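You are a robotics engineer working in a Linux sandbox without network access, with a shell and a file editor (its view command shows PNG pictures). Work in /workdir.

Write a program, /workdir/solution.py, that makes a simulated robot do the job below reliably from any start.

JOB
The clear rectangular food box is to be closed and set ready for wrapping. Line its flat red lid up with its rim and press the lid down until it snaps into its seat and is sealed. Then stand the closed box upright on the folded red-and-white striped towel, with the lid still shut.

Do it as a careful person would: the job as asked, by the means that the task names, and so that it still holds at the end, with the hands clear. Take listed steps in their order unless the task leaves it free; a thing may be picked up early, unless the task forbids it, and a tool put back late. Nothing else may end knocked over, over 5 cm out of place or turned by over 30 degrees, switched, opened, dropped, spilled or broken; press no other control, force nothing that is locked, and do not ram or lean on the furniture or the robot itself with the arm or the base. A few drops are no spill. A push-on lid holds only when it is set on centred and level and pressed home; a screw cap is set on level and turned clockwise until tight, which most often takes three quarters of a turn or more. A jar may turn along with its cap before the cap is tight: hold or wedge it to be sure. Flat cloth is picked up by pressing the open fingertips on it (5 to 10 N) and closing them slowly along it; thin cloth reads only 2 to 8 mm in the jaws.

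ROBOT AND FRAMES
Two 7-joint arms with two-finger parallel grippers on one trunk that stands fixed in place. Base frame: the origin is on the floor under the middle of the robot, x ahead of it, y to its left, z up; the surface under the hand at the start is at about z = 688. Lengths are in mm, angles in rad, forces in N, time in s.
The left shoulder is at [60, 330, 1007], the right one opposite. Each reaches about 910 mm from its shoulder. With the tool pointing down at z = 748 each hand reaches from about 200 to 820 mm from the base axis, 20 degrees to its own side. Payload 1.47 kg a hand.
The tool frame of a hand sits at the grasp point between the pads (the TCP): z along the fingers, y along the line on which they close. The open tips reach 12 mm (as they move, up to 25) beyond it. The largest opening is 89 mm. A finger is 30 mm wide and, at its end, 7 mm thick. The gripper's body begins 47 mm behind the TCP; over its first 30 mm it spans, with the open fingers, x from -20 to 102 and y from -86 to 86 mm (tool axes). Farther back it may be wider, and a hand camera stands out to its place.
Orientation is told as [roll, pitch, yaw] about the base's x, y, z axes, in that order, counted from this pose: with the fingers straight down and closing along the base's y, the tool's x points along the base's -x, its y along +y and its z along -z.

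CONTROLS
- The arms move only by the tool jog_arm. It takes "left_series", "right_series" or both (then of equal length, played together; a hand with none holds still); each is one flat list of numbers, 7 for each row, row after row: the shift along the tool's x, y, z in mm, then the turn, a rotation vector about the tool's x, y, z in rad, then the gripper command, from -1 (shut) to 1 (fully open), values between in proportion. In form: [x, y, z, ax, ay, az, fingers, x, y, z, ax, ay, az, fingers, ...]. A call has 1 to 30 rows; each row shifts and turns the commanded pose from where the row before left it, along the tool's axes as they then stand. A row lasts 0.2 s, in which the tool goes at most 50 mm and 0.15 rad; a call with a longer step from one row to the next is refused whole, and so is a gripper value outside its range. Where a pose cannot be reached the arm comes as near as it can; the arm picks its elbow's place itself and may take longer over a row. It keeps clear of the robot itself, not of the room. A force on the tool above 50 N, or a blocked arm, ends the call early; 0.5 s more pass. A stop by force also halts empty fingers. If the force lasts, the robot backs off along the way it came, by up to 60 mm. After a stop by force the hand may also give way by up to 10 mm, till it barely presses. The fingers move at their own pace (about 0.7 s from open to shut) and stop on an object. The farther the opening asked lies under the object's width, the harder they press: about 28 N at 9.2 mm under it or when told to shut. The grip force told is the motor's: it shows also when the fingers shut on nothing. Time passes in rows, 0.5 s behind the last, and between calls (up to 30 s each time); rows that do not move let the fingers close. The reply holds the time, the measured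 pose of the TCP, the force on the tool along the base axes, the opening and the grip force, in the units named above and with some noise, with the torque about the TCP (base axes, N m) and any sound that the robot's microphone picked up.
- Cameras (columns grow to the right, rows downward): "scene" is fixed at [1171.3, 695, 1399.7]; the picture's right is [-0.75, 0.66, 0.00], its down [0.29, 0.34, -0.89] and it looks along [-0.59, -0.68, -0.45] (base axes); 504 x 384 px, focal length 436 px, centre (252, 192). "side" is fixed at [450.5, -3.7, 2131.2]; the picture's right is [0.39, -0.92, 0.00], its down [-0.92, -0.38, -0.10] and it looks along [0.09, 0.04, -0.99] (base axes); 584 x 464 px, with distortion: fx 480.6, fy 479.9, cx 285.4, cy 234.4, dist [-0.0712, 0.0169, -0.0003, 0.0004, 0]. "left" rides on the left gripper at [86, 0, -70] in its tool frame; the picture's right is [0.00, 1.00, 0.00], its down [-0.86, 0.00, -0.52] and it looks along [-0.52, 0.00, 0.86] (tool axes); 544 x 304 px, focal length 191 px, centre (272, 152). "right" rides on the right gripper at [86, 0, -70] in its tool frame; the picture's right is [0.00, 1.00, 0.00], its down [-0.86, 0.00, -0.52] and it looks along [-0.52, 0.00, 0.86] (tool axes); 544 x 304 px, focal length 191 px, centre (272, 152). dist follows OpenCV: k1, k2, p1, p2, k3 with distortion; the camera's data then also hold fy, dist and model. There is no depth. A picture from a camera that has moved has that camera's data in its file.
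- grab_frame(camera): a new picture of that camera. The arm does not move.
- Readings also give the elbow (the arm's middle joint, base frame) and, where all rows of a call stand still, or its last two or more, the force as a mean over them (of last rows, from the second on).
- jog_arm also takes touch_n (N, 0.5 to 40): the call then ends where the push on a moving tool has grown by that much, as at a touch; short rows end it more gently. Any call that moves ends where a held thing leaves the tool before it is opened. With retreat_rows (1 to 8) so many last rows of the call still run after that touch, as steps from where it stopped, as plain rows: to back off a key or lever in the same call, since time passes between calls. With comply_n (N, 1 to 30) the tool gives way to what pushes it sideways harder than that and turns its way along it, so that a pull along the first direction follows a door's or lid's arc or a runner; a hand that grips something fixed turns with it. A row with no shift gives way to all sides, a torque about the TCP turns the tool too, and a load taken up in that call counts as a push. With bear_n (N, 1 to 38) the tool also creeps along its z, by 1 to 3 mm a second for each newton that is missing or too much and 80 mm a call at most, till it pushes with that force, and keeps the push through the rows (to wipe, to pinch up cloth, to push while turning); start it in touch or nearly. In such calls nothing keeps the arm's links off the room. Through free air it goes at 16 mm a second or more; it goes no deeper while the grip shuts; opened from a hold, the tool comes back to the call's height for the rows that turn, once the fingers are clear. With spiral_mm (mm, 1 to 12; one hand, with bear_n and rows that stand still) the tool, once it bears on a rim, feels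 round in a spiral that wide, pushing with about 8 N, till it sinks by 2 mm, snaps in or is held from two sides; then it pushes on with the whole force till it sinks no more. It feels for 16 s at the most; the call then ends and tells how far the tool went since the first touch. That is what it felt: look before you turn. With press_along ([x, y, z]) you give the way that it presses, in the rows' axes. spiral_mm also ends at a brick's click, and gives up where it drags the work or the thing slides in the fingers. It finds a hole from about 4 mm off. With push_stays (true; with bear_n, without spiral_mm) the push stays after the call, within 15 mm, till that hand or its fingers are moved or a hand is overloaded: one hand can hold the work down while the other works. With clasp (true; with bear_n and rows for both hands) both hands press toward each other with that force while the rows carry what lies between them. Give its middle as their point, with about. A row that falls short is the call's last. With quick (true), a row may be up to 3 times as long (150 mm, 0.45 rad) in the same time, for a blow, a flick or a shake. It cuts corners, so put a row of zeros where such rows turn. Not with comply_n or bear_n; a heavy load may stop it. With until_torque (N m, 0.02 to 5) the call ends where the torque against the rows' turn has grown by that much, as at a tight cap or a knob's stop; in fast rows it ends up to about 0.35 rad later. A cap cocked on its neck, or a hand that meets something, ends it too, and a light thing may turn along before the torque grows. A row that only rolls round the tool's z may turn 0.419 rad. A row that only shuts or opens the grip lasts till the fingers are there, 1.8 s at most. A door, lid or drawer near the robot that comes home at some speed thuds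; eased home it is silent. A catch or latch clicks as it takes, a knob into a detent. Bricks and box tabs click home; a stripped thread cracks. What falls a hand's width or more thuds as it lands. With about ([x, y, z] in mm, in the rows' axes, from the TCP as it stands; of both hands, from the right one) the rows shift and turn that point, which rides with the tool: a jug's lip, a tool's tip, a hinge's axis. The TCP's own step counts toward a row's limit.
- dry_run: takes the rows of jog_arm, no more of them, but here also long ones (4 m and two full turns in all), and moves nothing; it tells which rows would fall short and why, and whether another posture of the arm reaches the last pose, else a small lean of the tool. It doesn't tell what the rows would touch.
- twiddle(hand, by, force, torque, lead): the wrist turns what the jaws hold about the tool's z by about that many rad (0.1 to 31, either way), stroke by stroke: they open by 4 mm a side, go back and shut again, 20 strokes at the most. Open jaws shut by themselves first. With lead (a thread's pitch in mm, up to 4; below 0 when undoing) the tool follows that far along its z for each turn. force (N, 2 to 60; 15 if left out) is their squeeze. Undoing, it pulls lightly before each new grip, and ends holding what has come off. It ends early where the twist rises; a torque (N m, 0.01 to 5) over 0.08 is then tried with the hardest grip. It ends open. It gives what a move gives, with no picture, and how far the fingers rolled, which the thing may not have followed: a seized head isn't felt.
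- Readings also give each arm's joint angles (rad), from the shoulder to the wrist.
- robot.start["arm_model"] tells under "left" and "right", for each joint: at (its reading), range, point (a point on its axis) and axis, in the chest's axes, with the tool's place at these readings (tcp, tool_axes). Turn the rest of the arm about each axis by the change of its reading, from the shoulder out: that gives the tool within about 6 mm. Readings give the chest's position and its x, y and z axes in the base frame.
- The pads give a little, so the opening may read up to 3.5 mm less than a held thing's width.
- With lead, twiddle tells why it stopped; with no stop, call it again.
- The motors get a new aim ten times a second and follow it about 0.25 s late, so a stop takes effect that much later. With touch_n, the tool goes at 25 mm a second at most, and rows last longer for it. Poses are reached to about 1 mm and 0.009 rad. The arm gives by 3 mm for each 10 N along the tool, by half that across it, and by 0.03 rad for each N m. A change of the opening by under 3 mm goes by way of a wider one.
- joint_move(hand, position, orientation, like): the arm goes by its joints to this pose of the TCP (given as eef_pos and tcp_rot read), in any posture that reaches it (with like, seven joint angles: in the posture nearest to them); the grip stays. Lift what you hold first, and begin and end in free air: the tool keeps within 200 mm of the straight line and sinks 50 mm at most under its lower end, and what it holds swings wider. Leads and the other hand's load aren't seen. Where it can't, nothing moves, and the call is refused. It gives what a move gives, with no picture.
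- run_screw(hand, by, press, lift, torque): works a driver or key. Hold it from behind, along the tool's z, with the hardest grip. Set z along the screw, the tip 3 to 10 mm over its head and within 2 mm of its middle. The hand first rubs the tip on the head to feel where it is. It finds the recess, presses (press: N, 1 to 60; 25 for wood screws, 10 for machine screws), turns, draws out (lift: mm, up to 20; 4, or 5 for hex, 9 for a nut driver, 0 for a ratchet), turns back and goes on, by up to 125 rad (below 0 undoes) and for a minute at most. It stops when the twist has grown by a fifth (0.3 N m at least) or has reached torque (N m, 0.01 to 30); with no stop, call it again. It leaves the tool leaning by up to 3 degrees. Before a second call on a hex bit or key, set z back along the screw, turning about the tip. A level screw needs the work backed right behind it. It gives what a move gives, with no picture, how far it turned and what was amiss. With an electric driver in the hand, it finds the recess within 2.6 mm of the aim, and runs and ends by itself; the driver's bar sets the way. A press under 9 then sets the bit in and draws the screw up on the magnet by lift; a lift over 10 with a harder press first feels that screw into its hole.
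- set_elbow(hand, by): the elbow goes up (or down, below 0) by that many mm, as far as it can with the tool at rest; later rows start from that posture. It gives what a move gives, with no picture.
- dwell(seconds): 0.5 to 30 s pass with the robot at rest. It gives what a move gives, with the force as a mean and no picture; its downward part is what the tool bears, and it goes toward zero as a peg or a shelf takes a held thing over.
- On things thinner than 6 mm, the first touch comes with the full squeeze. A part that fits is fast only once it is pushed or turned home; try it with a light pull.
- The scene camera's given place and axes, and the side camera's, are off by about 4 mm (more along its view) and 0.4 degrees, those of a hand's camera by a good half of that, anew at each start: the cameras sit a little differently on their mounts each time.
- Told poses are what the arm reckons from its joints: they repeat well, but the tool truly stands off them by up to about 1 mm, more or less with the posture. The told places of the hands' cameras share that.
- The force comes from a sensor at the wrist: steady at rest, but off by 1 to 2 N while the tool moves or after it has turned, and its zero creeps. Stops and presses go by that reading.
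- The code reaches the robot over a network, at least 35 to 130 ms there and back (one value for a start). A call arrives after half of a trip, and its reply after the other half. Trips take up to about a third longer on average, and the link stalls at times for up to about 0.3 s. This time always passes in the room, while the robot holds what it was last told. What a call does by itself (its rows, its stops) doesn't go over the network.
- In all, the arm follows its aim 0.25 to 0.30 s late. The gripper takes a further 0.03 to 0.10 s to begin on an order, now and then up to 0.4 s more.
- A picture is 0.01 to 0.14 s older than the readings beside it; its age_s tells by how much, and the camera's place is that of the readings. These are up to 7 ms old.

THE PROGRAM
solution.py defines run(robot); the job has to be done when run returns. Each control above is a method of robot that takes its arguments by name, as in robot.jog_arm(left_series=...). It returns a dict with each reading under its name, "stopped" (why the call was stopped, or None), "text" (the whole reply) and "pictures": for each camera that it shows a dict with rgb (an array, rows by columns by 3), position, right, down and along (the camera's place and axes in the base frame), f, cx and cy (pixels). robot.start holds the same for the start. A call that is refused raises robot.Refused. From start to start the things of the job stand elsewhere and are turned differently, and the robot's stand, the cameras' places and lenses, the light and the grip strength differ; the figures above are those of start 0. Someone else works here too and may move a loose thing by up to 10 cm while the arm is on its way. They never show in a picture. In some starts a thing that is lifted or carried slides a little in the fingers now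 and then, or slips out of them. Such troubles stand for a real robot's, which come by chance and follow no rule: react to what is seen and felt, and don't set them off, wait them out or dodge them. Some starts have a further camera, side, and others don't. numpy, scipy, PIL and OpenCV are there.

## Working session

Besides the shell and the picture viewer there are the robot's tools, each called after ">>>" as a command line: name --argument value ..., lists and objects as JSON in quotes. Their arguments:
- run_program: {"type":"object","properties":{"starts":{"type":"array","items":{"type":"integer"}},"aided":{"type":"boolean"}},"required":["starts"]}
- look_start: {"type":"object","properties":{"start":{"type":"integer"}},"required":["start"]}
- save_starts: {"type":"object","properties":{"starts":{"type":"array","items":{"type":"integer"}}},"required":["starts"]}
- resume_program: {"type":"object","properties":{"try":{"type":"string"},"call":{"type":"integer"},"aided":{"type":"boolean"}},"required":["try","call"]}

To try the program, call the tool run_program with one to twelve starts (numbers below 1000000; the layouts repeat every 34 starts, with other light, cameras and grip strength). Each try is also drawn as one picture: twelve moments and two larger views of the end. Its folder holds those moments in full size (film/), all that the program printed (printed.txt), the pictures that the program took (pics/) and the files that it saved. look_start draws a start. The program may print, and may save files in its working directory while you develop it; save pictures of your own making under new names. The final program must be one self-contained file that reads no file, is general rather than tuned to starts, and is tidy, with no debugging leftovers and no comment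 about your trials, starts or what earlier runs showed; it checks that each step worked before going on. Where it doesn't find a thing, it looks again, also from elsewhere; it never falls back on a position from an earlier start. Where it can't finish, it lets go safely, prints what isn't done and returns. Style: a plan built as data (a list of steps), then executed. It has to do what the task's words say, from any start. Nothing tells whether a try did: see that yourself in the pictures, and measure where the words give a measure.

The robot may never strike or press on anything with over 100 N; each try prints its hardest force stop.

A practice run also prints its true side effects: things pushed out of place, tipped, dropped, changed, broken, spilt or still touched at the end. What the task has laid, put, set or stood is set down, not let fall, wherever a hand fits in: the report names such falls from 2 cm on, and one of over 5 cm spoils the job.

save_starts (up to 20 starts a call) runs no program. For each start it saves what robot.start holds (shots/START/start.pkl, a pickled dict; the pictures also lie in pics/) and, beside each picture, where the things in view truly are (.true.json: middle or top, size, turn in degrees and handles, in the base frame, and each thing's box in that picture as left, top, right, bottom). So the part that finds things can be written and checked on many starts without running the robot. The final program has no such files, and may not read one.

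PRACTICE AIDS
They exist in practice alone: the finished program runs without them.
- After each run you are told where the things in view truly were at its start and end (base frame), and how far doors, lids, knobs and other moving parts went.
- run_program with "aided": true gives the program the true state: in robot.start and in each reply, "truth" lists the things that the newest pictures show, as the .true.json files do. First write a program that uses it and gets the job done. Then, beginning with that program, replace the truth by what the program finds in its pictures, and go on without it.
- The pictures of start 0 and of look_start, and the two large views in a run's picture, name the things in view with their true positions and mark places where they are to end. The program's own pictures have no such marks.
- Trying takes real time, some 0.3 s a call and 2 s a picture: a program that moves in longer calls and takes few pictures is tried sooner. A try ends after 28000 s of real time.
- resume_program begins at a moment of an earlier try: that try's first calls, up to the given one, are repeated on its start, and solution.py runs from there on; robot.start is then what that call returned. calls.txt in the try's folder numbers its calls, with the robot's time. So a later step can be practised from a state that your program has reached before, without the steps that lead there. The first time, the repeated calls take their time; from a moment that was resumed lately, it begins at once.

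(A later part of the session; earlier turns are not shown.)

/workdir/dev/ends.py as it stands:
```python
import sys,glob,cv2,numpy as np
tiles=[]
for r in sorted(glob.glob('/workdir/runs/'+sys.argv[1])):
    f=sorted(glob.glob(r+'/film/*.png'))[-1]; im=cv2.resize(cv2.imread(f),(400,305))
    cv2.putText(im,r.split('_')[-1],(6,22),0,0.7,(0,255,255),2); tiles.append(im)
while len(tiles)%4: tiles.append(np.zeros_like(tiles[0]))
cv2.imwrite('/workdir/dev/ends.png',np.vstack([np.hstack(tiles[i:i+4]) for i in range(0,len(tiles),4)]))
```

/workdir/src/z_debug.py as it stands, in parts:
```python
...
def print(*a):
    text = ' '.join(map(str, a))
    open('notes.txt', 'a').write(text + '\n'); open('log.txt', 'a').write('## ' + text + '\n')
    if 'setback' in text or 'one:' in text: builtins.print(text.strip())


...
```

>>> run_program --starts '[885370,200630,779077,869157,272284,91557,640312,334854,585478,551944,975333,383026]' --aided false

```text
start 885370: the program ran to its end; ended at 172 s after 129 calls; force stops 0; side effects: none; picture: runs/041_start885370/film.png
truly, at the start (base frame, mm): food box middle [709.0, -256.0, 940.0], turned -17.0 degrees; folded tea towel middle [777.0, 213.0, 918.0], turned -47.0 degrees; spray head middle [229.0, -861.0, 1159.0], slid to -0.0 (shut 0.0, open 70.0); tap spout middle [321.0, -955.0, 1256.0], turned to -0.0 degrees (shut 0.0, open 75.0); lid middle [481.0, -56.0, 928.0], turned -135.0 degrees; mug middle [375.0, -681.0, 772.0], turned -94.0 degrees; steel pot middle [242.0, -695.0, 764.0], turned -135.0 degrees; mug middle [389.0, -532.0, 772.0], turned -16.0 degrees; tall cut glass middle [495.0, -652.0, 785.0], turned -123.0 degrees; mug middle [457.0, -735.0, 772.0], turned -37.0 degrees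; wooden cup middle [320.0, -588.0, 751.0], turned -115.0 degrees; hand soap bottle middle [661.0, -797.0, 992.0], turned -123.0 degrees; short glass middle [438.0, -590.0, 754.0], turned -105.0 degrees; wine glass middle [488.0, -805.0, 814.0], turned -135.0 degrees
truly, at the end (base frame, mm): food box middle [772.0, 216.0, 957.0], turned -64.0 degrees; folded tea towel middle [777.0, 213.0, 918.0], turned -47.0 degrees
truly, parts that move: spray head slides from 0 (shut) to 70 (open) mm: -0 at the start, -0 to -0 on the way, -0 at the end; tap spout turns from 0 (shut) to 75 (open) degrees: -0 at the start, -0 to -0 on the way, -0 at the end; wide unit top drawer slides from 0 (shut) to 420 (open) mm: 0 at the start, 0 to 0 on the way, 0 at the end
   0.0 s  find the lid, the box and the towel
   5.4 s  look at the lid from close by
  12.9 s  slide the box to where both arms reach
          setback: the box is 67 mm from where it was
  25.6 s  find the lid, the box and the towel
  27.4 s  look at the lid from close by
  34.3 s  slide the box to where both arms reach
  57.9 s  pick up the lid
  73.8 s  line the lid up with the rim
 103.5 s  press the lid home
 118.3 s  pick up the closed box
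 139.2 s  stand the box on the towel
 155.5 s  clear the hands and check the result
Done: the closed box stands on the towel.

start 200630: the program ran to its end; ended at 178 s after 131 calls; force stops 0; side effects: none; picture: runs/041_start200630/film.png
truly, at the start (base frame, mm): food box middle [607.0, -194.0, 940.0], turned -26.0 degrees; folded tea towel middle [776.0, 181.0, 918.0], turned -173.0 degrees; lid middle [516.0, -21.0, 928.0], turned -135.0 degrees
truly, at the end (base frame, mm): food box middle [781.0, 173.0, 957.0], turned -64.0 degrees; folded tea towel middle [776.0, 181.0, 918.0], turned -174.0 degrees
truly, parts that move: wide unit top drawer slides from 0 (shut) to 420 (open) mm: 0 at the start, 0 to 0 on the way, 0 at the end
   0.0 s  find the lid, the box and the towel
   5.4 s  look at the lid from close by
  12.5 s  slide the box to where both arms reach
          setback: the box is 62 mm from where it was
  29.8 s  find the lid, the box and the towel
  31.5 s  look at the lid from close by
  38.7 s  slide the box to where both arms reach
  63.1 s  pick up the lid
  79.2 s  line the lid up with the rim
 109.3 s  press the lid home
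 124.1 s  pick up the closed box
 144.1 s  stand the box on the towel
 163.6 s  clear the hands and check the result
Done: the closed box stands on the towel.

start 779077: the program ran to its end; ended at 146 s after 114 calls; force stops 0; side effects: none; picture: runs/041_start779077/film.png
truly, at the start (base frame, mm): food box middle [739.0, -186.0, 940.0], turned -30.0 degrees; folded tea towel middle [755.0, 133.0, 918.0], turned 100.0 degrees; lid middle [516.0, -21.0, 928.0], turned -135.0 degrees
truly, at the end (base frame, mm): food box middle [756.0, 127.0, 957.0], turned -72.0 degrees; folded tea towel middle [755.0, 133.0, 918.0], turned 100.0 degrees
truly, parts that move: wide unit top drawer slides from 0 (shut) to 420 (open) mm: 0 at the start, 0 to 0 on the way, 0 at the end
   0.0 s  find the lid, the box and the towel
   5.5 s  look at the lid from close by
  13.4 s  slide the box to where both arms reach
  39.9 s  pick up the lid
  55.5 s  line the lid up with the rim
  83.8 s  press the lid home
  98.2 s  pick up the closed box
 118.0 s  stand the box on the towel
 133.3 s  clear the hands and check the result
Done: the closed box stands on the towel.

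start 869157: the program ran to its end; ended at 193 s after 131 calls; force stops 0; side effects: none; picture: runs/041_start869157/film.png
truly, at the start (base frame, mm): food box middle [750.0, -175.0, 940.0], turned -134.0 degrees; folded tea towel middle [786.0, 196.0, 918.0], turned -105.0 degrees; lid middle [516.0, -21.0, 928.0], turned -135.0 degrees
truly, at the end (base frame, mm): food box middle [788.0, 200.0, 957.0], turned -58.0 degrees; folded tea towel middle [785.0, 196.0, 918.0], turned -105.0 degrees
truly, parts that move: wide unit top drawer slides from 0 (shut) to 420 (open) mm: 0 at the start, 0 to 0 on the way, 0 at the end
   0.0 s  find the lid, the box and the towel
   5.5 s  look at the lid from close by
  13.8 s  slide the box to where both arms reach
          setback: the box is 87 mm from where it was
  33.5 s  find the lid, the box and the towel
  35.4 s  look at the lid from close by
  43.7 s  slide the box to where both arms reach
  66.5 s  pick up the lid
  85.2 s  line the lid up with the rim
 114.5 s  press the lid home
 129.9 s  pick up the closed box
 151.8 s  stand the box on the towel
 171.7 s  clear the hands and check the result
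Done: the closed box stands on the towel.

start 272284: the program ran to its end; ended at 154 s after 113 calls; force stops 0; side effects: none; picture: runs/041_start272284/film.png
truly, at the start (base frame, mm): food box middle [773.0, -230.0, 940.0], turned -40.0 degrees; folded tea towel middle [905.0, 208.0, 918.0], turned 55.0 degrees; lid middle [552.0, -56.0, 928.0], turned -135.0 degrees
truly, at the end (base frame, mm): food box middle [900.0, 206.0, 957.0], turned -45.0 degrees; folded tea towel middle [905.0, 208.0, 918.0], turned 55.0 degrees
truly, parts that move: wide unit top drawer slides from 0 (shut) to 420 (open) mm: 0 at the start, 0 to 0 on the way, 0 at the end; dial turns from 0 (shut) to 355 (open) degrees: 0 at the start, 0 to 0 on the way, 0 at the end
   0.0 s  find the lid, the box and the towel
   5.4 s  look at the lid from close by
  13.3 s  slide the box to where both arms reach
  38.2 s  pick up the lid
  54.2 s  line the lid up with the rim
  82.8 s  press the lid home
  98.0 s  pick up the closed box
 119.4 s  stand the box on the towel
 137.3 s  clear the hands and check the result
Done: the closed box stands on the towel.

start 91557: the program ran to its end; ended at 223 s after 160 calls; force stops 0; side effects: none; picture: runs/041_start91557/film.png
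truly, at the start (base frame, mm): food box middle [716.0, -109.0, 940.0], turned 125.0 degrees; folded tea towel middle [913.0, 274.0, 918.0], turned -36.0 degrees; lid middle [516.0, -21.0, 928.0], turned -135.0 degrees
truly, at the end (base frame, mm): food box middle [909.0, 263.0, 957.0], turned 136.0 degrees; folded tea towel middle [913.0, 274.0, 918.0], turned -36.0 degrees
truly, parts that move: wide unit top drawer slides from 0 (shut) to 420 (open) mm: 0 at the start, 0 to 0 on the way, 0 at the end; dial turns from 0 (shut) to 355 (open) degrees: 0 at the start, 0 to 0 on the way, 0 at the end; kettle switch turns from 0 (shut) to 14 (open) degrees: 0 at the start, 0 to 0 on the way, 0 at the end
   0.0 s  find the lid, the box and the towel
   5.5 s  look at the lid from close by
  13.8 s  slide the box to where both arms reach
  38.5 s  pick up the lid
  55.0 s  line the lid up with the rim
  85.3 s  press the lid home
 100.7 s  pick up the closed box
 121.9 s  stand the box on the towel
          setback: the box has slipped too far in the jaws
 147.9 s  find the lid, the box and the towel
 152.3 s  look at the lid from close by
 156.6 s  press the lid home
 167.5 s  pick up the closed box
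 189.2 s  stand the box on the towel
 209.1 s  clear the hands and check the result
Done: the closed box stands on the towel.

start 640312: the program ran to its end; ended at 176 s after 131 calls; force stops 0; side effects: none; picture: runs/041_start640312/film.png
truly, at the start (base frame, mm): food box middle [609.0, -206.0, 940.0], turned 130.0 degrees; folded tea towel middle [771.0, 216.0, 918.0], turned -32.0 degrees; spray head middle [229.0, -861.0, 1159.0], slid to -0.0 (shut 0.0, open 70.0); lid middle [481.0, -56.0, 928.0], turned -135.0 degrees; tap spout middle [321.0, -955.0, 1256.0], turned to -0.0 degrees (shut 0.0, open 75.0); soap pump middle [657.0, -798.0, 1092.0], slid to -0.0 (shut 0.0, open 13.0); mug middle [375.0, -681.0, 772.0], turned -94.0 degrees; steel pot middle [242.0, -695.0, 764.0], turned -135.0 degrees; mug middle [389.0, -532.0, 772.0], turned -16.0 degrees; tall cut glass middle [495.0, -652.0, 785.0], turned -123.0 degrees; mug middle [457.0, -735.0, 772.0], turned -37.0 degrees; wooden cup middle [320.0, -588.0, 751.0], turned -115.0 degrees; hand soap bottle middle [661.0, -797.0, 992.0], turned -123.0 degrees; short glass middle [438.0, -590.0, 754.0], turned -105.0 degrees; wine glass middle [488.0, -805.0, 814.0], turned -135.0 degrees
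truly, at the end (base frame, mm): food box middle [764.0, 216.0, 957.0], turned 116.0 degrees; folded tea towel middle [771.0, 216.0, 918.0], turned -32.0 degrees
truly, parts that move: spray head slides from 0 (shut) to 70 (open) mm: -0 at the start, -0 to -0 on the way, -0 at the end; tap spout turns from 0 (shut) to 75 (open) degrees: -0 at the start, -0 to -0 on the way, -0 at the end; soap pump slides from 0 (shut) to 13 (open) mm: -0 at the start, -0 to -0 on the way, -0 at the end; wide unit top drawer slides from 0 (shut) to 420 (open) mm: 0 at the start, 0 to 0 on the way, 0 at the end
   0.0 s  find the lid, the box and the towel
   5.4 s  look at the lid from close by
  13.3 s  slide the box to where both arms reach
          setback: a finger met something on its way to the box's wall
  33.4 s  find the lid, the box and the towel
  35.2 s  look at the lid from close by
  43.0 s  slide the box to where both arms reach
  66.1 s  pick up the lid
  82.3 s  line the lid up with the rim
 111.9 s  press the lid home
 126.5 s  pick up the closed box
 146.5 s  stand the box on the towel
 162.6 s  clear the hands and check the result
Done: the closed box stands on the towel.

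start 334854: the program ran to its end; ended at 174 s after 129 calls; force stops 0; side effects: none; picture: runs/041_start334854/film.png
truly, at the start (base frame, mm): food box middle [764.0, -270.0, 940.0], turned -108.0 degrees; folded tea towel middle [842.0, 180.0, 918.0], turned -167.0 degrees; spray boost button middle [287.0, -847.0, 1164.0], slid to -0.0 (shut 0.0, open 2.0); spray head middle [299.0, -860.0, 1159.0], slid to -0.0 (shut 0.0, open 70.0); tap spout middle [392.0, -955.0, 1256.0], turned to -0.0 degrees (shut 0.0, open 75.0); lid middle [552.0, -56.0, 928.0], turned -135.0 degrees; steel pot middle [313.0, -695.0, 764.0], turned -135.0 degrees
truly, at the end (base frame, mm): food box middle [838.0, 173.0, 957.0], turned -59.0 degrees; folded tea towel middle [842.0, 180.0, 918.0], turned -167.0 degrees
truly, parts that move: spray boost button slides from 0 (shut) to 2 (open) mm: -0 at the start, -0 to -0 on the way, -0 at the end; spray head slides from 0 (shut) to 70 (open) mm: -0 at the start, -0 to -0 on the way, -0 at the end; tap spout turns from 0 (shut) to 75 (open) degrees: -0 at the start, -0 to -0 on the way, -0 at the end; wide unit top drawer slides from 0 (shut) to 420 (open) mm: 0 at the start, 0 to 0 on the way, 0 at the end; dial turns from 0 (shut) to 355 (open) degrees: 0 at the start, 0 to 0 on the way, 0 at the end
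   0.0 s  find the lid, the box and the towel
   5.4 s  look at the lid from close by
  13.8 s  slide the box to where both arms reach
          setback: a finger met something on its way to the box's wall
  29.8 s  find the lid, the box and the towel
  31.6 s  look at the lid from close by
  39.5 s  slide the box to where both arms reach
  62.9 s  pick up the lid
  78.4 s  line the lid up with the rim
 107.3 s  press the lid home
 122.0 s  pick up the closed box
 142.3 s  stand the box on the towel
 160.8 s  clear the hands and check the result
Done: the closed box stands on the towel.

start 585478: the program ran to its end; ended at 148 s after 113 calls; force stops 0; side effects: none; picture: runs/041_start585478/film.png
truly, at the start (base frame, mm): food box middle [698.0, -262.0, 940.0], turned -122.0 degrees; folded tea towel middle [761.0, 118.0, 918.0], turned -167.0 degrees; lid middle [516.0, -92.0, 928.0], turned -135.0 degrees
truly, at the end (base frame, mm): food box middle [757.0, 119.0, 957.0], turned -64.0 degrees; folded tea towel middle [761.0, 118.0, 918.0], turned -167.0 degrees
truly, parts that move: wide unit top drawer slides from 0 (shut) to 420 (open) mm: 0 at the start, 0 to 0 on the way, 0 at the end
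   0.0 s  find the lid, the box and the towel
   5.4 s  look at the lid from close by
  12.4 s  slide the box to where both arms reach
  34.0 s  pick up the lid
  49.6 s  line the lid up with the rim
  77.9 s  press the lid home
  93.0 s  pick up the closed box
 114.0 s  stand the box on the towel
 129.9 s  clear the hands and check the result
Done: the closed box stands on the towel.

start 551944: the program ran to its end; ended at 150 s after 113 calls; force stops 0; side effects: none; picture: runs/041_start551944/film.png
truly, at the start (base frame, mm): food box middle [764.0, -270.0, 940.0], turned -108.0 degrees; folded tea towel middle [842.0, 180.0, 918.0], turned -167.0 degrees; spray boost button middle [287.0, -847.0, 1164.0], slid to -0.0 (shut 0.0, open 2.0); spray head middle [299.0, -860.0, 1159.0], slid to -0.0 (shut 0.0, open 70.0); lid middle [552.0, -56.0, 928.0], turned -135.0 degrees; tap spout middle [392.0, -955.0, 1256.0], turned to -0.0 degrees (shut 0.0, open 75.0); steel pot middle [313.0, -695.0, 764.0], turned -135.0 degrees; mug middle [445.0, -681.0, 772.0], turned -94.0 degrees; wooden cup middle [390.0, -588.0, 751.0], turned -115.0 degrees; mug middle [460.0, -532.0, 772.0], turned -16.0 degrees; mug middle [528.0, -735.0, 772.0], turned -37.0 degrees; tall cut glass middle [566.0, -651.0, 785.0], turned -123.0 degrees; short glass middle [509.0, -590.0, 754.0], turned -105.0 degrees; tap lever middle [396.0, -1069.0, 1049.0], turned to 0.0 degrees (shut 0.0, open 32.0); soap pump middle [728.0, -798.0, 1092.0], slid to -0.0 (shut 0.0, open 13.0)
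truly, at the end (base frame, mm): food box middle [844.0, 183.0, 957.0], turned -59.0 degrees; folded tea towel middle [842.0, 180.0, 918.0], turned -167.0 degrees
truly, parts that move: spray boost button slides from 0 (shut) to 2 (open) mm: -0 at the start, -0 to -0 on the way, -0 at the end; spray head slides from 0 (shut) to 70 (open) mm: -0 at the start, -0 to -0 on the way, -0 at the end; tap spout turns from 0 (shut) to 75 (open) degrees: -0 at the start, -0 to -0 on the way, -0 at the end; tap lever turns from 0 (shut) to 32 (open) degrees: 0 at the start, 0 to 0 on the way, 0 at the end; soap pump slides from 0 (shut) to 13 (open) mm: -0 at the start, -0 to -0 on the way, -0 at the end; wide unit top drawer slides from 0 (shut) to 420 (open) mm: 0 at the start, 0 to 0 on the way, 0 at the end; dial turns from 0 (shut) to 355 (open) degrees: 0 at the start, 0 to 0 on the way, 0 at the end
   0.0 s  find the lid, the box and the towel
   5.4 s  look at the lid from close by
  12.8 s  slide the box to where both arms reach
  36.2 s  pick up the lid
  52.8 s  line the lid up with the rim
  81.5 s  press the lid home
  97.3 s  pick up the closed box
 118.2 s  stand the box on the towel
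 135.3 s  clear the hands and check the result
Done: the closed box stands on the towel.

start 975333: the program ran to its end; ended at 151 s after 116 calls; force stops 0; side effects: none; picture: runs/041_start975333/film.png
truly, at the start (base frame, mm): food box middle [718.0, -268.0, 940.0], turned 21.0 degrees; folded tea towel middle [725.0, 91.0, 918.0], turned -69.0 degrees; spray boost button middle [252.0, -812.0, 1164.0], slid to -0.0 (shut 0.0, open 2.0); spray head middle [264.0, -825.0, 1159.0], slid to -0.0 (shut 0.0, open 70.0); lid middle [516.0, -21.0, 928.0], turned -135.0 degrees; tap spout middle [357.0, -920.0, 1256.0], turned to -0.0 degrees (shut 0.0, open 75.0); tap lever middle [361.0, -1034.0, 1049.0], turned to 0.0 degrees (shut 0.0, open 32.0); soap pump middle [693.0, -762.0, 1092.0], slid to -0.0 (shut 0.0, open 13.0); steel pot middle [278.0, -659.0, 764.0], turned -135.0 degrees; mug middle [410.0, -645.0, 772.0], turned -94.0 degrees; tap temperature knob middle [366.0, -1029.0, 991.0], turned to -0.0 degrees (shut -45.0, open 45.0)
truly, at the end (base frame, mm): food box middle [724.0, 87.0, 957.0], turned 117.0 degrees; folded tea towel middle [725.0, 91.0, 918.0], turned -69.0 degrees
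truly, parts that move: spray boost button slides from 0 (shut) to 2 (open) mm: -0 at the start, -0 to -0 on the way, -0 at the end; spray head slides from 0 (shut) to 70 (open) mm: -0 at the start, -0 to -0 on the way, -0 at the end; tap spout turns from 0 (shut) to 75 (open) degrees: -0 at the start, -0 to -0 on the way, -0 at the end; tap lever turns from 0 (shut) to 32 (open) degrees: 0 at the start, 0 to 0 on the way, 0 at the end; soap pump slides from 0 (shut) to 13 (open) mm: -0 at the start, -0 to -0 on the way, -0 at the end; tap temperature knob turns from -45 (shut) to 45 (open) degrees: -0 at the start, -0 to -0 on the way, -0 at the end; wide unit top drawer slides from 0 (shut) to 420 (open) mm: 0 at the start, 0 to 0 on the way, 0 at the end
   0.0 s  find the lid, the box and the towel
   5.4 s  look at the lid from close by
  13.0 s  slide the box to where both arms reach
  38.1 s  pick up the lid
  56.0 s  line the lid up with the rim
  85.0 s  press the lid home
  99.3 s  pick up the closed box
 118.8 s  stand the box on the towel
 133.8 s  clear the hands and check the result
Done: the closed box stands on the towel.

start 383026: the program ran to its end; ended at 150 s after 115 calls; force stops 0; side effects: none; picture: runs/041_start383026/film.png
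truly, at the start (base frame, mm): food box middle [750.0, -313.0, 940.0], turned 77.0 degrees; folded tea towel middle [771.0, 176.0, 918.0], turned 174.0 degrees; lid middle [516.0, -21.0, 928.0], turned -135.0 degrees
truly, at the end (base frame, mm): food box middle [774.0, 172.0, 957.0], turned 116.0 degrees; folded tea towel middle [771.0, 175.0, 918.0], turned 174.0 degrees
truly, parts that move: wide unit top drawer slides from 0 (shut) to 420 (open) mm: 0 at the start, 0 to 0 on the way, 0 at the end
   0.0 s  find the lid, the box and the towel
   5.4 s  look at the lid from close by
  12.8 s  slide the box to where both arms reach
  37.0 s  pick up the lid
  54.1 s  line the lid up with the rim
  83.8 s  press the lid home
  98.0 s  pick up the closed box
 117.9 s  stand the box on the towel
 135.8 s  clear the hands and check the result
Done: the closed box stands on the towel.
```

```bash
cd /workdir && python - <<'E'
import glob,cv2,numpy as np
r='/workdir/runs/041_start91557'
fs=sorted(glob.glob(r+'/pics/*.png'))
names=[f.split('/')[-1] for f in fs]
print(' '.join(n[:-4] for n in names if int(n[:3])>85))
print(sorted(x.split('/')[-1] for x in glob.glob(r+'/film/*.png')))
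E
sed -n '70,125p' runs/041_start91557/calls.txt | grep -v grab | tr '\n' ';'; python dev/ends.py '041_*'
```

```text
088_left 091_left 093_left 094_left 095_right 096_scene 097_side 099_left 106_left 113_left 114_right 115_scene 116_side 118_right 120_right 127_right 132_left 133_right 134_scene 135_side 137_left 140_left 143_left 145_left 147_left 148_left 149_right 150_scene 151_side 153_left 154_left 155_right 156_scene 157_side 159_left 160_left 161_right 162_scene 163_side 165_left 166_left 167_right 168_scene 169_side 174_left 180_left 181_left 182_right 183_scene 184_side
['00_0s.png', '01_14s.png', '02_42s.png', '03_61s.png', '04_80s.png', '05_98s.png', '06_122s.png', '07_140s.png', '08_163s.png', '09_183s.png', '10_200s.png', '11_223s.png']
70 119.9 s jog_arm;72 121.9 s jog_arm;74 123.3 s jog_arm;80 125.9 s jog_arm;82 132.8 s jog_arm;83 134.3 s jog_arm;84 135.5 s jog_arm;85 137.6 s jog_arm;86 138.8 s jog_arm;88 140.3 s jog_arm;89 141.2 s jog_arm;90 147.9 s joint_move;91 152.3 s jog_arm;96 156.6 s jog_arm;98 158.7 s jog_arm;100 160.0 s jog_arm;101 163.2 s jog_arm;102 165.4 s jog_arm;103 166.7 s jog_arm;104 167.5 s jog_arm;106 169.0 s jog_arm;107 172.1 s jog_arm;108 172.9 s jog_arm;113 177.0 s joint_move;115 183.0 s jog_arm;117 184.3 s jog_arm;118 187.6 s jog_arm;120 189.2 s jog_arm;122 190.7 s jog_arm;
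```

View /workdir/dev/ends.png

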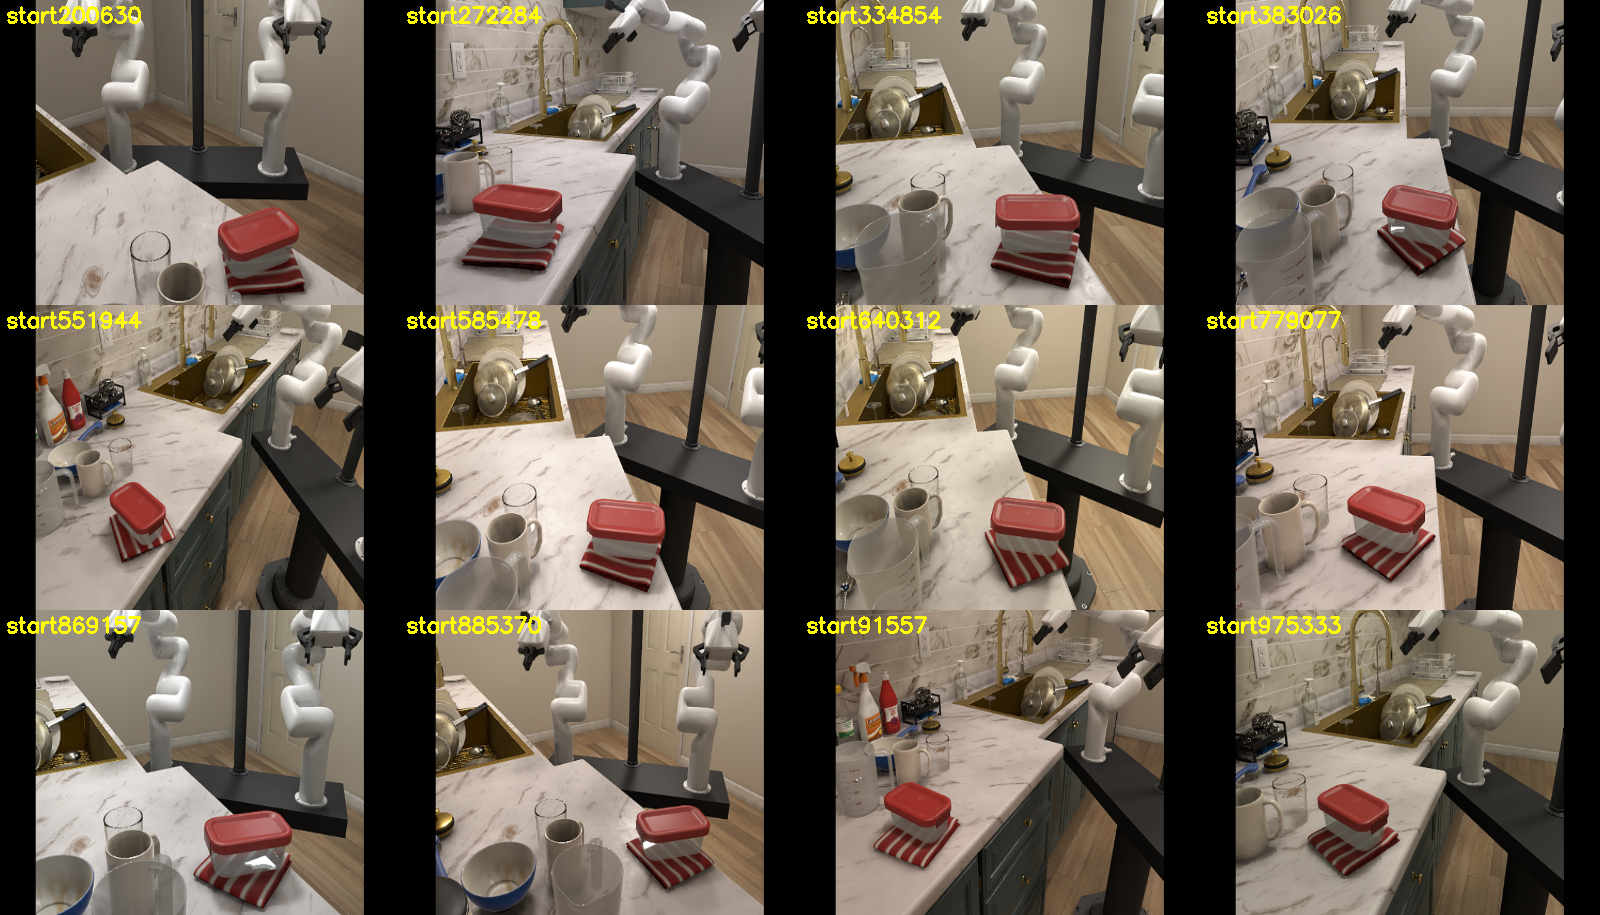

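```bash
cd /workdir && python - <<'E'
import glob,cv2,numpy as np
r='/workdir/runs/041_start91557'
t=[]
for n in ['pics/093_left','pics/099_left','pics/106_left','film/07_140s','pics/115_scene','pics/118_right','pics/127_right','pics/180_left']:
    im=cv2.imread(r+'/'+n+'.png'); im=cv2.resize(im,(400,260)); cv2.putText(im,n,(6,20),0,0.6,(0,255,255),2); t.append(im)
cv2.imwrite('/workdir/dev/v.png',np.vstack([np.hstack(t[i:i+4]) for i in range(0,8,4)]))
E
```

```text
(no output)
```

View /workdir/dev/v.png

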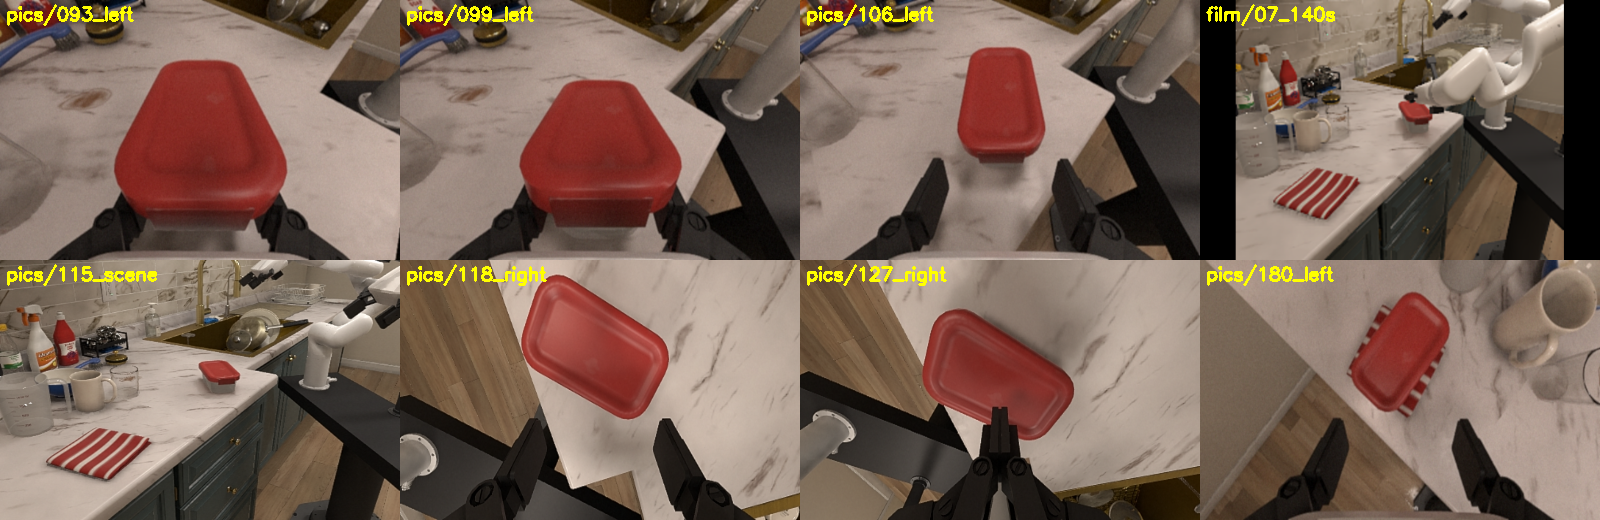

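>>> run_program --starts '[813035,500378,321135,678809,81897,131863,570716,466194,184127,843858,381426,169681]' --aided false

```text
start 813035: the program ran to its end; ended at 184 s after 127 calls; force stops 0; side effects: none; picture: runs/042_start813035/film.png
truly, at the start (base frame, mm): food box middle [673.0, -226.0, 940.0], turned -87.0 degrees; folded tea towel middle [734.0, 167.0, 918.0], turned -122.0 degrees; lid middle [481.0, -56.0, 928.0], turned -135.0 degrees
truly, at the end (base frame, mm): food box middle [732.0, 167.0, 957.0], turned -63.0 degrees; folded tea towel middle [734.0, 167.0, 918.0], turned -122.0 degrees
truly, parts that move: wide unit top drawer slides from 0 (shut) to 420 (open) mm: 0 at the start, 0 to 0 on the way, 0 at the end
   0.0 s  find the lid, the box and the towel
   5.5 s  look at the lid from close by
  13.6 s  slide the box to where both arms reach
          setback: the box is 75 mm from where it was
  29.3 s  find the lid, the box and the towel
  31.2 s  look at the lid from close by
  39.0 s  slide the box to where both arms reach
  63.7 s  pick up the lid
  81.2 s  line the lid up with the rim
 111.4 s  press the lid home
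 126.8 s  pick up the closed box
 147.9 s  stand the box on the towel
 165.8 s  clear the hands and check the result
Done: the closed box stands on the towel.

start 500378: the program ran to its end; ended at 192 s after 132 calls; force stops 0; side effects: none; picture: runs/042_start500378/film.png
truly, at the start (base frame, mm): food box middle [733.0, -213.0, 940.0], turned 54.0 degrees; folded tea towel middle [832.0, 224.0, 918.0], turned -174.0 degrees; spray head middle [264.0, -825.0, 1159.0], slid to -0.0 (shut 0.0, open 70.0); tap spout middle [357.0, -920.0, 1256.0], turned to -0.0 degrees (shut 0.0, open 75.0); lid middle [516.0, -21.0, 928.0], turned -135.0 degrees; steel pot middle [278.0, -659.0, 764.0], turned -135.0 degrees; mug middle [410.0, -645.0, 772.0], turned -94.0 degrees; tall cut glass middle [531.0, -616.0, 785.0], turned -123.0 degrees; mug middle [425.0, -497.0, 772.0], turned -16.0 degrees; mug middle [492.0, -700.0, 772.0], turned -37.0 degrees; wooden cup middle [355.0, -553.0, 751.0], turned -115.0 degrees; hand soap bottle middle [696.0, -762.0, 992.0], turned -123.0 degrees; short glass middle [473.0, -555.0, 754.0], turned -105.0 degrees; wine glass middle [524.0, -770.0, 814.0], turned -135.0 degrees; tap temperature knob middle [366.0, -1029.0, 991.0], turned to -0.0 degrees (shut -45.0, open 45.0)
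truly, at the end (base frame, mm): food box middle [829.0, 222.0, 957.0], turned 117.0 degrees; folded tea towel middle [832.0, 224.0, 918.0], turned -174.0 degrees
truly, parts that move: spray head slides from 0 (shut) to 70 (open) mm: -0 at the start, -0 to -0 on the way, -0 at the end; tap spout turns from 0 (shut) to 75 (open) degrees: -0 at the start, -0 to -0 on the way, -0 at the end; tap temperature knob turns from -45 (shut) to 45 (open) degrees: -0 at the start, -0 to -0 on the way, -0 at the end; wide unit top drawer slides from 0 (shut) to 420 (open) mm: 0 at the start, 0 to 0 on the way, 0 at the end; dial turns from 0 (shut) to 355 (open) degrees: 0 at the start, 0 to 0 on the way, 0 at the end
   0.0 s  find the lid, the box and the towel
   5.5 s  look at the lid from close by
  13.9 s  slide the box to where both arms reach
          setback: the box is not to be seen
  34.4 s  find the lid, the box and the towel
  36.3 s  look at the lid from close by
  45.3 s  slide the box to where both arms reach
  70.2 s  pick up the lid
  87.1 s  line the lid up with the rim
 116.1 s  press the lid home
 132.8 s  pick up the closed box
 154.9 s  stand the box on the towel
 177.4 s  clear the hands and check the result
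Done: the closed box stands on the towel.

start 321135: the program ran to its end; ended at 158 s after 117 calls; force stops 0; side effects: none; picture: runs/042_start321135/film.png
truly, at the start (base frame, mm): food box middle [770.0, -245.0, 940.0], turned 14.0 degrees; folded tea towel middle [713.0, 89.0, 918.0], turned 52.0 degrees; lid middle [516.0, -21.0, 928.0], turned -135.0 degrees
truly, at the end (base frame, mm): food box middle [709.0, 89.0, 957.0], turned 117.0 degrees; folded tea towel middle [713.0, 89.0, 918.0], turned 52.0 degrees
truly, parts that move: wide unit top drawer slides from 0 (shut) to 420 (open) mm: 0 at the start, 0 to 0 on the way, 0 at the end
   0.0 s  find the lid, the box and the towel
   5.5 s  look at the lid from close by
  13.5 s  slide the box to where both arms reach
  39.7 s  pick up the lid
  56.3 s  line the lid up with the rim
  86.3 s  press the lid home
 101.2 s  pick up the closed box
 121.8 s  stand the box on the towel
 137.8 s  clear the hands and check the result
Done: the closed box stands on the towel.

start 678809: the program ran to its end; ended at 156 s after 116 calls; force stops 0; side effects: none; picture: runs/042_start678809/film.png
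truly, at the start (base frame, mm): food box middle [626.0, -281.0, 940.0], turned -115.0 degrees; folded tea towel middle [832.0, 244.0, 918.0], turned -82.0 degrees; lid middle [481.0, -56.0, 928.0], turned -135.0 degrees
truly, at the end (base frame, mm): food box middle [829.0, 246.0, 957.0], turned -59.0 degrees; folded tea towel middle [832.0, 244.0, 918.0], turned -82.0 degrees
truly, parts that move: wide unit top drawer slides from 0 (shut) to 420 (open) mm: 0 at the start, 0 to 0 on the way, 0 at the end; dial turns from 0 (shut) to 355 (open) degrees: 0 at the start, 0 to 0 on the way, 0 at the end
   0.0 s  find the lid, the box and the towel
   5.4 s  look at the lid from close by
  13.6 s  slide the box to where both arms reach
  40.1 s  pick up the lid
  57.0 s  line the lid up with the rim
  86.6 s  press the lid home
 101.9 s  pick up the closed box
 122.3 s  stand the box on the towel
 141.6 s  clear the hands and check the result
Done: the closed box stands on the towel.

start 81897: the program ran to its end; ended at 177 s after 128 calls; force stops 0; side effects: none; picture: runs/042_start81897/film.png
truly, at the start (base frame, mm): food box middle [824.0, -242.0, 940.0], turned -176.0 degrees; folded tea towel middle [773.0, 139.0, 918.0], turned -81.0 degrees; spray boost button middle [287.0, -847.0, 1164.0], slid to -0.0 (shut 0.0, open 2.0); spray head middle [299.0, -860.0, 1159.0], slid to -0.0 (shut 0.0, open 70.0); tap spout middle [392.0, -955.0, 1256.0], turned to -0.0 degrees (shut 0.0, open 75.0); lid middle [552.0, -56.0, 928.0], turned -135.0 degrees; steel pot middle [313.0, -695.0, 764.0], turned -135.0 degrees
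truly, at the end (base frame, mm): food box middle [773.0, 143.0, 957.0], turned -57.0 degrees; folded tea towel middle [773.0, 139.0, 918.0], turned -81.0 degrees
truly, parts that move: spray boost button slides from 0 (shut) to 2 (open) mm: -0 at the start, -0 to -0 on the way, -0 at the end; spray head slides from 0 (shut) to 70 (open) mm: -0 at the start, -0 to -0 on the way, -0 at the end; tap spout turns from 0 (shut) to 75 (open) degrees: -0 at the start, -0 to -0 on the way, -0 at the end; wide unit top drawer slides from 0 (shut) to 420 (open) mm: 0 at the start, 0 to 0 on the way, 0 at the end
   0.0 s  find the lid, the box and the towel
   5.5 s  look at the lid from close by
  13.2 s  slide the box to where both arms reach
          setback: the box is 53 mm from where it was
  27.9 s  find the lid, the box and the towel
  29.8 s  look at the lid from close by
  37.7 s  slide the box to where both arms reach
  62.0 s  pick up the lid
  77.9 s  line the lid up with the rim
 106.4 s  press the lid home
 122.5 s  pick up the closed box
 142.8 s  stand the box on the towel
 159.5 s  clear the hands and check the result
Done: the closed box stands on the towel.

start 131863: the program ran to its end; ended at 177 s after 126 calls; force stops 0; side effects: none; picture: runs/042_start131863/film.png
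truly, at the start (base frame, mm): food box middle [607.0, 325.0, 940.0], turned 145.0 degrees; folded tea towel middle [378.0, 633.0, 918.0], turned 109.0 degrees; spray head middle [720.0, -447.0, 1159.0], slid to -0.0 (shut 0.0, open 70.0); lid middle [330.0, 300.0, 928.0], turned -90.0 degrees; steel pot middle [612.0, -320.0, 764.0], turned -90.0 degrees; wooden cup middle [592.0, -190.0, 751.0], turned -70.0 degrees; mug middle [601.0, -101.0, 772.0], turned 29.0 degrees; mug middle [696.0, -217.0, 772.0], turned -49.0 degrees
truly, at the end (base frame, mm): food box middle [381.0, 632.0, 957.0], turned 94.0 degrees; folded tea towel middle [378.0, 633.0, 918.0], turned 110.0 degrees; spray boost button middle [702.0, -446.0, 1164.0], slid to -0.0 (shut 0.0, open 2.0); spray head middle [720.0, -447.0, 1159.0], slid to -0.0 (shut 0.0, open 70.0); lid middle [381.0, 632.0, 986.0], turned -86.0 degrees; tumbler middle [585.0, 515.0, 956.0], turned -90.0 degrees
truly, parts that move: spray head slides from 0 (shut) to 70 (open) mm: -0 at the start, -0 to -0 on the way, -0 at the end; spray boost button slides from 0 (shut) to 2 (open) mm: -0 at the start, -0 to -0 on the way, -0 at the end; wide unit top drawer slides from 0 (shut) to 420 (open) mm: 0 at the start, 0 to 0 on the way, 0 at the end; kettle switch turns from 0 (shut) to 14 (open) degrees: 0 at the start, 0 to 0 on the way, 0 at the end
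   0.0 s  find the lid, the box and the towel
   5.5 s  look at the lid from close by
  12.3 s  slide the box to where both arms reach
          setback: the box is 63 mm from where it was
  25.0 s  find the lid, the box and the towel
  26.9 s  look at the lid from close by
  34.4 s  slide the box to where both arms reach
  59.3 s  pick up the lid
  77.0 s  line the lid up with the rim
 103.6 s  press the lid home
 119.0 s  pick up the closed box
 140.8 s  stand the box on the towel
 159.6 s  clear the hands and check the result
Done: the closed box stands on the towel.

start 570716: the program ran to its end; ended at 154 s after 115 calls; force stops 0; side effects: none; picture: runs/042_start570716/film.png
truly, at the start (base frame, mm): food box middle [832.0, -228.0, 940.0], turned -59.0 degrees; folded tea towel middle [758.0, 96.0, 918.0], turned 31.0 degrees; lid middle [552.0, -56.0, 928.0], turned -135.0 degrees
truly, at the end (base frame, mm): food box middle [755.0, 93.0, 957.0], turned -72.0 degrees; folded tea towel middle [758.0, 96.0, 918.0], turned 31.0 degrees
truly, parts that move: wide unit top drawer slides from 0 (shut) to 420 (open) mm: 0 at the start, 0 to 0 on the way, 0 at the end
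   0.0 s  find the lid, the box and the towel
   5.4 s  look at the lid from close by
  13.3 s  slide the box to where both arms reach
  39.5 s  pick up the lid
  57.3 s  line the lid up with the rim
  86.2 s  press the lid home
 101.2 s  pick up the closed box
 121.9 s  stand the box on the towel
 138.9 s  clear the hands and check the result
Done: the closed box stands on the towel.

start 466194: the program ran to its end; ended at 152 s after 113 calls; force stops 0; side effects: none; picture: runs/042_start466194/film.png
truly, at the start (base frame, mm): food box middle [779.0, -193.0, 940.0], turned 108.0 degrees; folded tea towel middle [756.0, 81.0, 918.0], turned 130.0 degrees; lid middle [552.0, -56.0, 928.0], turned -135.0 degrees
truly, at the end (base frame, mm): food box middle [757.0, 80.0, 957.0], turned 111.0 degrees; folded tea towel middle [756.0, 81.0, 918.0], turned 130.0 degrees
truly, parts that move: wide unit top drawer slides from 0 (shut) to 420 (open) mm: 0 at the start, 0 to 0 on the way, 0 at the end
   0.0 s  find the lid, the box and the towel
   5.4 s  look at the lid from close by
  13.7 s  slide the box to where both arms reach
  35.3 s  pick up the lid
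  51.3 s  line the lid up with the rim
  81.8 s  press the lid home
  97.4 s  pick up the closed box
 119.0 s  stand the box on the towel
 134.3 s  clear the hands and check the result
Done: the closed box stands on the towel.

start 184127: the program ran to its end; ended at 163 s after 116 calls; force stops 0; side effects: none; picture: runs/042_start184127/film.png
truly, at the start (base frame, mm): food box middle [786.0, -269.0, 940.0], turned -174.0 degrees; folded tea towel middle [760.0, 186.0, 918.0], turned 53.0 degrees; lid middle [516.0, -21.0, 928.0], turned -135.0 degrees
truly, at the end (base frame, mm): food box middle [756.0, 183.0, 957.0], turned 116.0 degrees; folded tea towel middle [760.0, 186.0, 918.0], turned 53.0 degrees
truly, parts that move: wide unit top drawer slides from 0 (shut) to 420 (open) mm: 0 at the start, 0 to 0 on the way, 0 at the end
   0.0 s  find the lid, the box and the towel
   5.5 s  look at the lid from close by
  13.5 s  slide the box to where both arms reach
  40.8 s  pick up the lid
  58.8 s  line the lid up with the rim
  88.3 s  press the lid home
 104.6 s  pick up the closed box
 125.7 s  stand the box on the towel
 144.1 s  clear the hands and check the result
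Done: the closed box stands on the towel.

start 843858: the program ran to its end; ended at 149 s after 112 calls; force stops 0; side effects: none; picture: runs/042_start843858/film.png
truly, at the start (base frame, mm): food box middle [773.0, -230.0, 940.0], turned -40.0 degrees; folded tea towel middle [905.0, 208.0, 918.0], turned 55.0 degrees; lid middle [552.0, -56.0, 928.0], turned -135.0 degrees
truly, at the end (base frame, mm): food box middle [909.0, 215.0, 957.0], turned -42.0 degrees; folded tea towel middle [905.0, 208.0, 918.0], turned 55.0 degrees
truly, parts that move: wide unit top drawer slides from 0 (shut) to 420 (open) mm: 0 at the start, 0 to 0 on the way, 0 at the end; dial turns from 0 (shut) to 355 (open) degrees: 0 at the start, 0 to 0 on the way, 0 at the end
   0.0 s  find the lid, the box and the towel
   5.4 s  look at the lid from close by
  13.6 s  slide the box to where both arms reach
  38.2 s  pick up the lid
  54.4 s  line the lid up with the rim
  83.3 s  press the lid home
  98.7 s  pick up the closed box
 119.7 s  stand the box on the towel
 136.8 s  clear the hands and check the result
Done: the closed box stands on the towel.

start 381426: the program ran to its end; ended at 244 s after 185 calls; force stops 0; side effects: none; picture: runs/042_start381426/film.png
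truly, at the start (base frame, mm): food box middle [768.0, -191.0, 940.0], turned -69.0 degrees; folded tea towel middle [810.0, 212.0, 918.0], turned -13.0 degrees; lid middle [516.0, -21.0, 928.0], turned -135.0 degrees
truly, at the end (base frame, mm): food box middle [812.0, 207.0, 957.0], turned -60.0 degrees; folded tea towel middle [810.0, 212.0, 918.0], turned -13.0 degrees
truly, parts that move: wide unit top drawer slides from 0 (shut) to 420 (open) mm: 0 at the start, 0 to 0 on the way, 0 at the end; dial turns from 0 (shut) to 355 (open) degrees: 0 at the start, 0 to 0 on the way, 0 at the end
   0.0 s  find the lid, the box and the towel
   5.4 s  look at the lid from close by
  13.6 s  slide the box to where both arms reach
  41.1 s  pick up the lid
  57.3 s  line the lid up with the rim
  85.8 s  press the lid home
 102.8 s  pick up the closed box
 123.2 s  stand the box on the towel
          setback: the box has slipped too far in the jaws
 147.3 s  find the lid, the box and the towel
 151.6 s  look at the lid from close by
 155.9 s  press the lid home
 166.1 s  draw the closed box to where it can be gripped
          setback: a move was stopped: stopped in row 3 (left hand): the held thing left the tool; the commanded pose is now the measured one
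 182.3 s  find the lid, the box and the towel
 184.9 s  look at the lid from close by
 191.3 s  pick up the closed box
 213.2 s  stand the box on the towel
 229.6 s  clear the hands and check the result
Done: the closed box stands on the towel.

start 169681: the program ran to its end; ended at 161 s after 127 calls; force stops 0; side effects: none; picture: runs/042_start169681/film.png
truly, at the start (base frame, mm): food box middle [639.0, -199.0, 940.0], turned 129.0 degrees; folded tea towel middle [782.0, 201.0, 918.0], turned -146.0 degrees; lid middle [516.0, -21.0, 928.0], turned -135.0 degrees
truly, at the end (base frame, mm): food box middle [775.0, 195.0, 957.0], turned 115.0 degrees; folded tea towel middle [782.0, 201.0, 918.0], turned -146.0 degrees
truly, parts that move: wide unit top drawer slides from 0 (shut) to 420 (open) mm: 0 at the start, 0 to 0 on the way, 0 at the end
   0.0 s  find the lid, the box and the towel
   5.5 s  look at the lid from close by
  13.9 s  slide the box to where both arms reach
  37.6 s  pick up the lid
  54.2 s  line the lid up with the rim
  84.5 s  press the lid home
  99.9 s  pick up the closed box
 120.8 s  stand the box on the towel
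 147.4 s  clear the hands and check the result
Done: the closed box stands on the towel.
```

```bash
cd /workdir && r=runs/042_start381426; ls $r/film | tr '\n' ' '; ls $r/pics | grep png | sed 's/.png//' | awk -F_ '$1>85' | tr '\n' ' '; echo; sed -n '70,150p' $r/calls.txt | grep -v grab | tr '\n' ';'
```

```text
00_0s.png 01_23s.png 02_41s.png 03_66s.png 04_87s.png 05_104s.png 06_125s.png 07_147s.png 08_182s.png 09_207s.png 10_219s.png 11_244s.png 088_left 091_left 094_left 096_left 097_left 098_right 099_scene 100_side 102_left 103_left 104_right 105_scene 106_side 108_left 114_left 120_left 121_right 122_scene 123_side 125_left 127_left 134_left 136_left 148_left 149_right 150_scene 151_side 154_left 158_left 159_right 160_scene 161_side 163_left 166_left 169_left 171_left 173_left 174_left 175_right 176_scene 177_side 179_left 180_left 181_right 182_scene 183_side 185_left 186_left 187_right 188_scene 189_side 191_left 192_left 193_right 194_scene 195_side 200_left 206_left 207_left 208_right 209_scene 210_side 
71 118.1 s jog_arm;72 121.3 s jog_arm;74 123.2 s jog_arm;76 124.4 s jog_arm;82 126.2 s jog_arm;88 128.8 s jog_arm;90 135.3 s jog_arm;91 136.5 s jog_arm;92 138.5 s jog_arm;93 139.7 s jog_arm;95 140.9 s jog_arm;96 141.7 s jog_arm;97 147.3 s joint_move;98 151.6 s jog_arm;103 155.9 s jog_arm;105 157.9 s jog_arm;107 159.1 s jog_arm;108 161.9 s jog_arm;109 164.1 s jog_arm;110 165.3 s jog_arm;111 166.1 s jog_arm;113 168.3 s jog_arm;115 169.5 s jog_arm;116 171.7 s jog_arm;117 174.9 s jog_arm;118 175.9 s jog_arm;119 176.9 s jog_arm;120 177.7 s jog_arm;121 178.5 s jog_arm;122 182.3 s jog_arm;123 184.9 s jog_arm;128 189.7 s jog_arm;129 191.3 s jog_arm;131 193.1 s jog_arm;132 196.3 s jog_arm;137 200.2 s joint_move;139 206.9 s jog_arm;141 208.1 s jog_arm;142 211.3 s jog_arm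;144 213.2 s jog_arm;146 214.4 s jog_arm;
```

```bash
cd /workdir && python - <<'E'
import glob,cv2,numpy as np
r='/workdir/runs/042_start381426'
t=[]
for n in ['pics/096_left','pics/102_left','pics/108_left','pics/114_left','pics/125_left','pics/134_left','pics/136_left','pics/154_left','pics/122_scene','pics/123_side','pics/150_scene','pics/151_side']:
    im=cv2.imread(r+'/'+n+'.png'); im=cv2.resize(im,(400,260)); cv2.putText(im,n,(6,20),0,0.6,(0,255,255),2); t.append(im)
cv2.imwrite('/workdir/dev/v.png',np.vstack([np.hstack(t[i:i+4]) for i in range(0,12,4)]))
E
```

```text
(no output)
```

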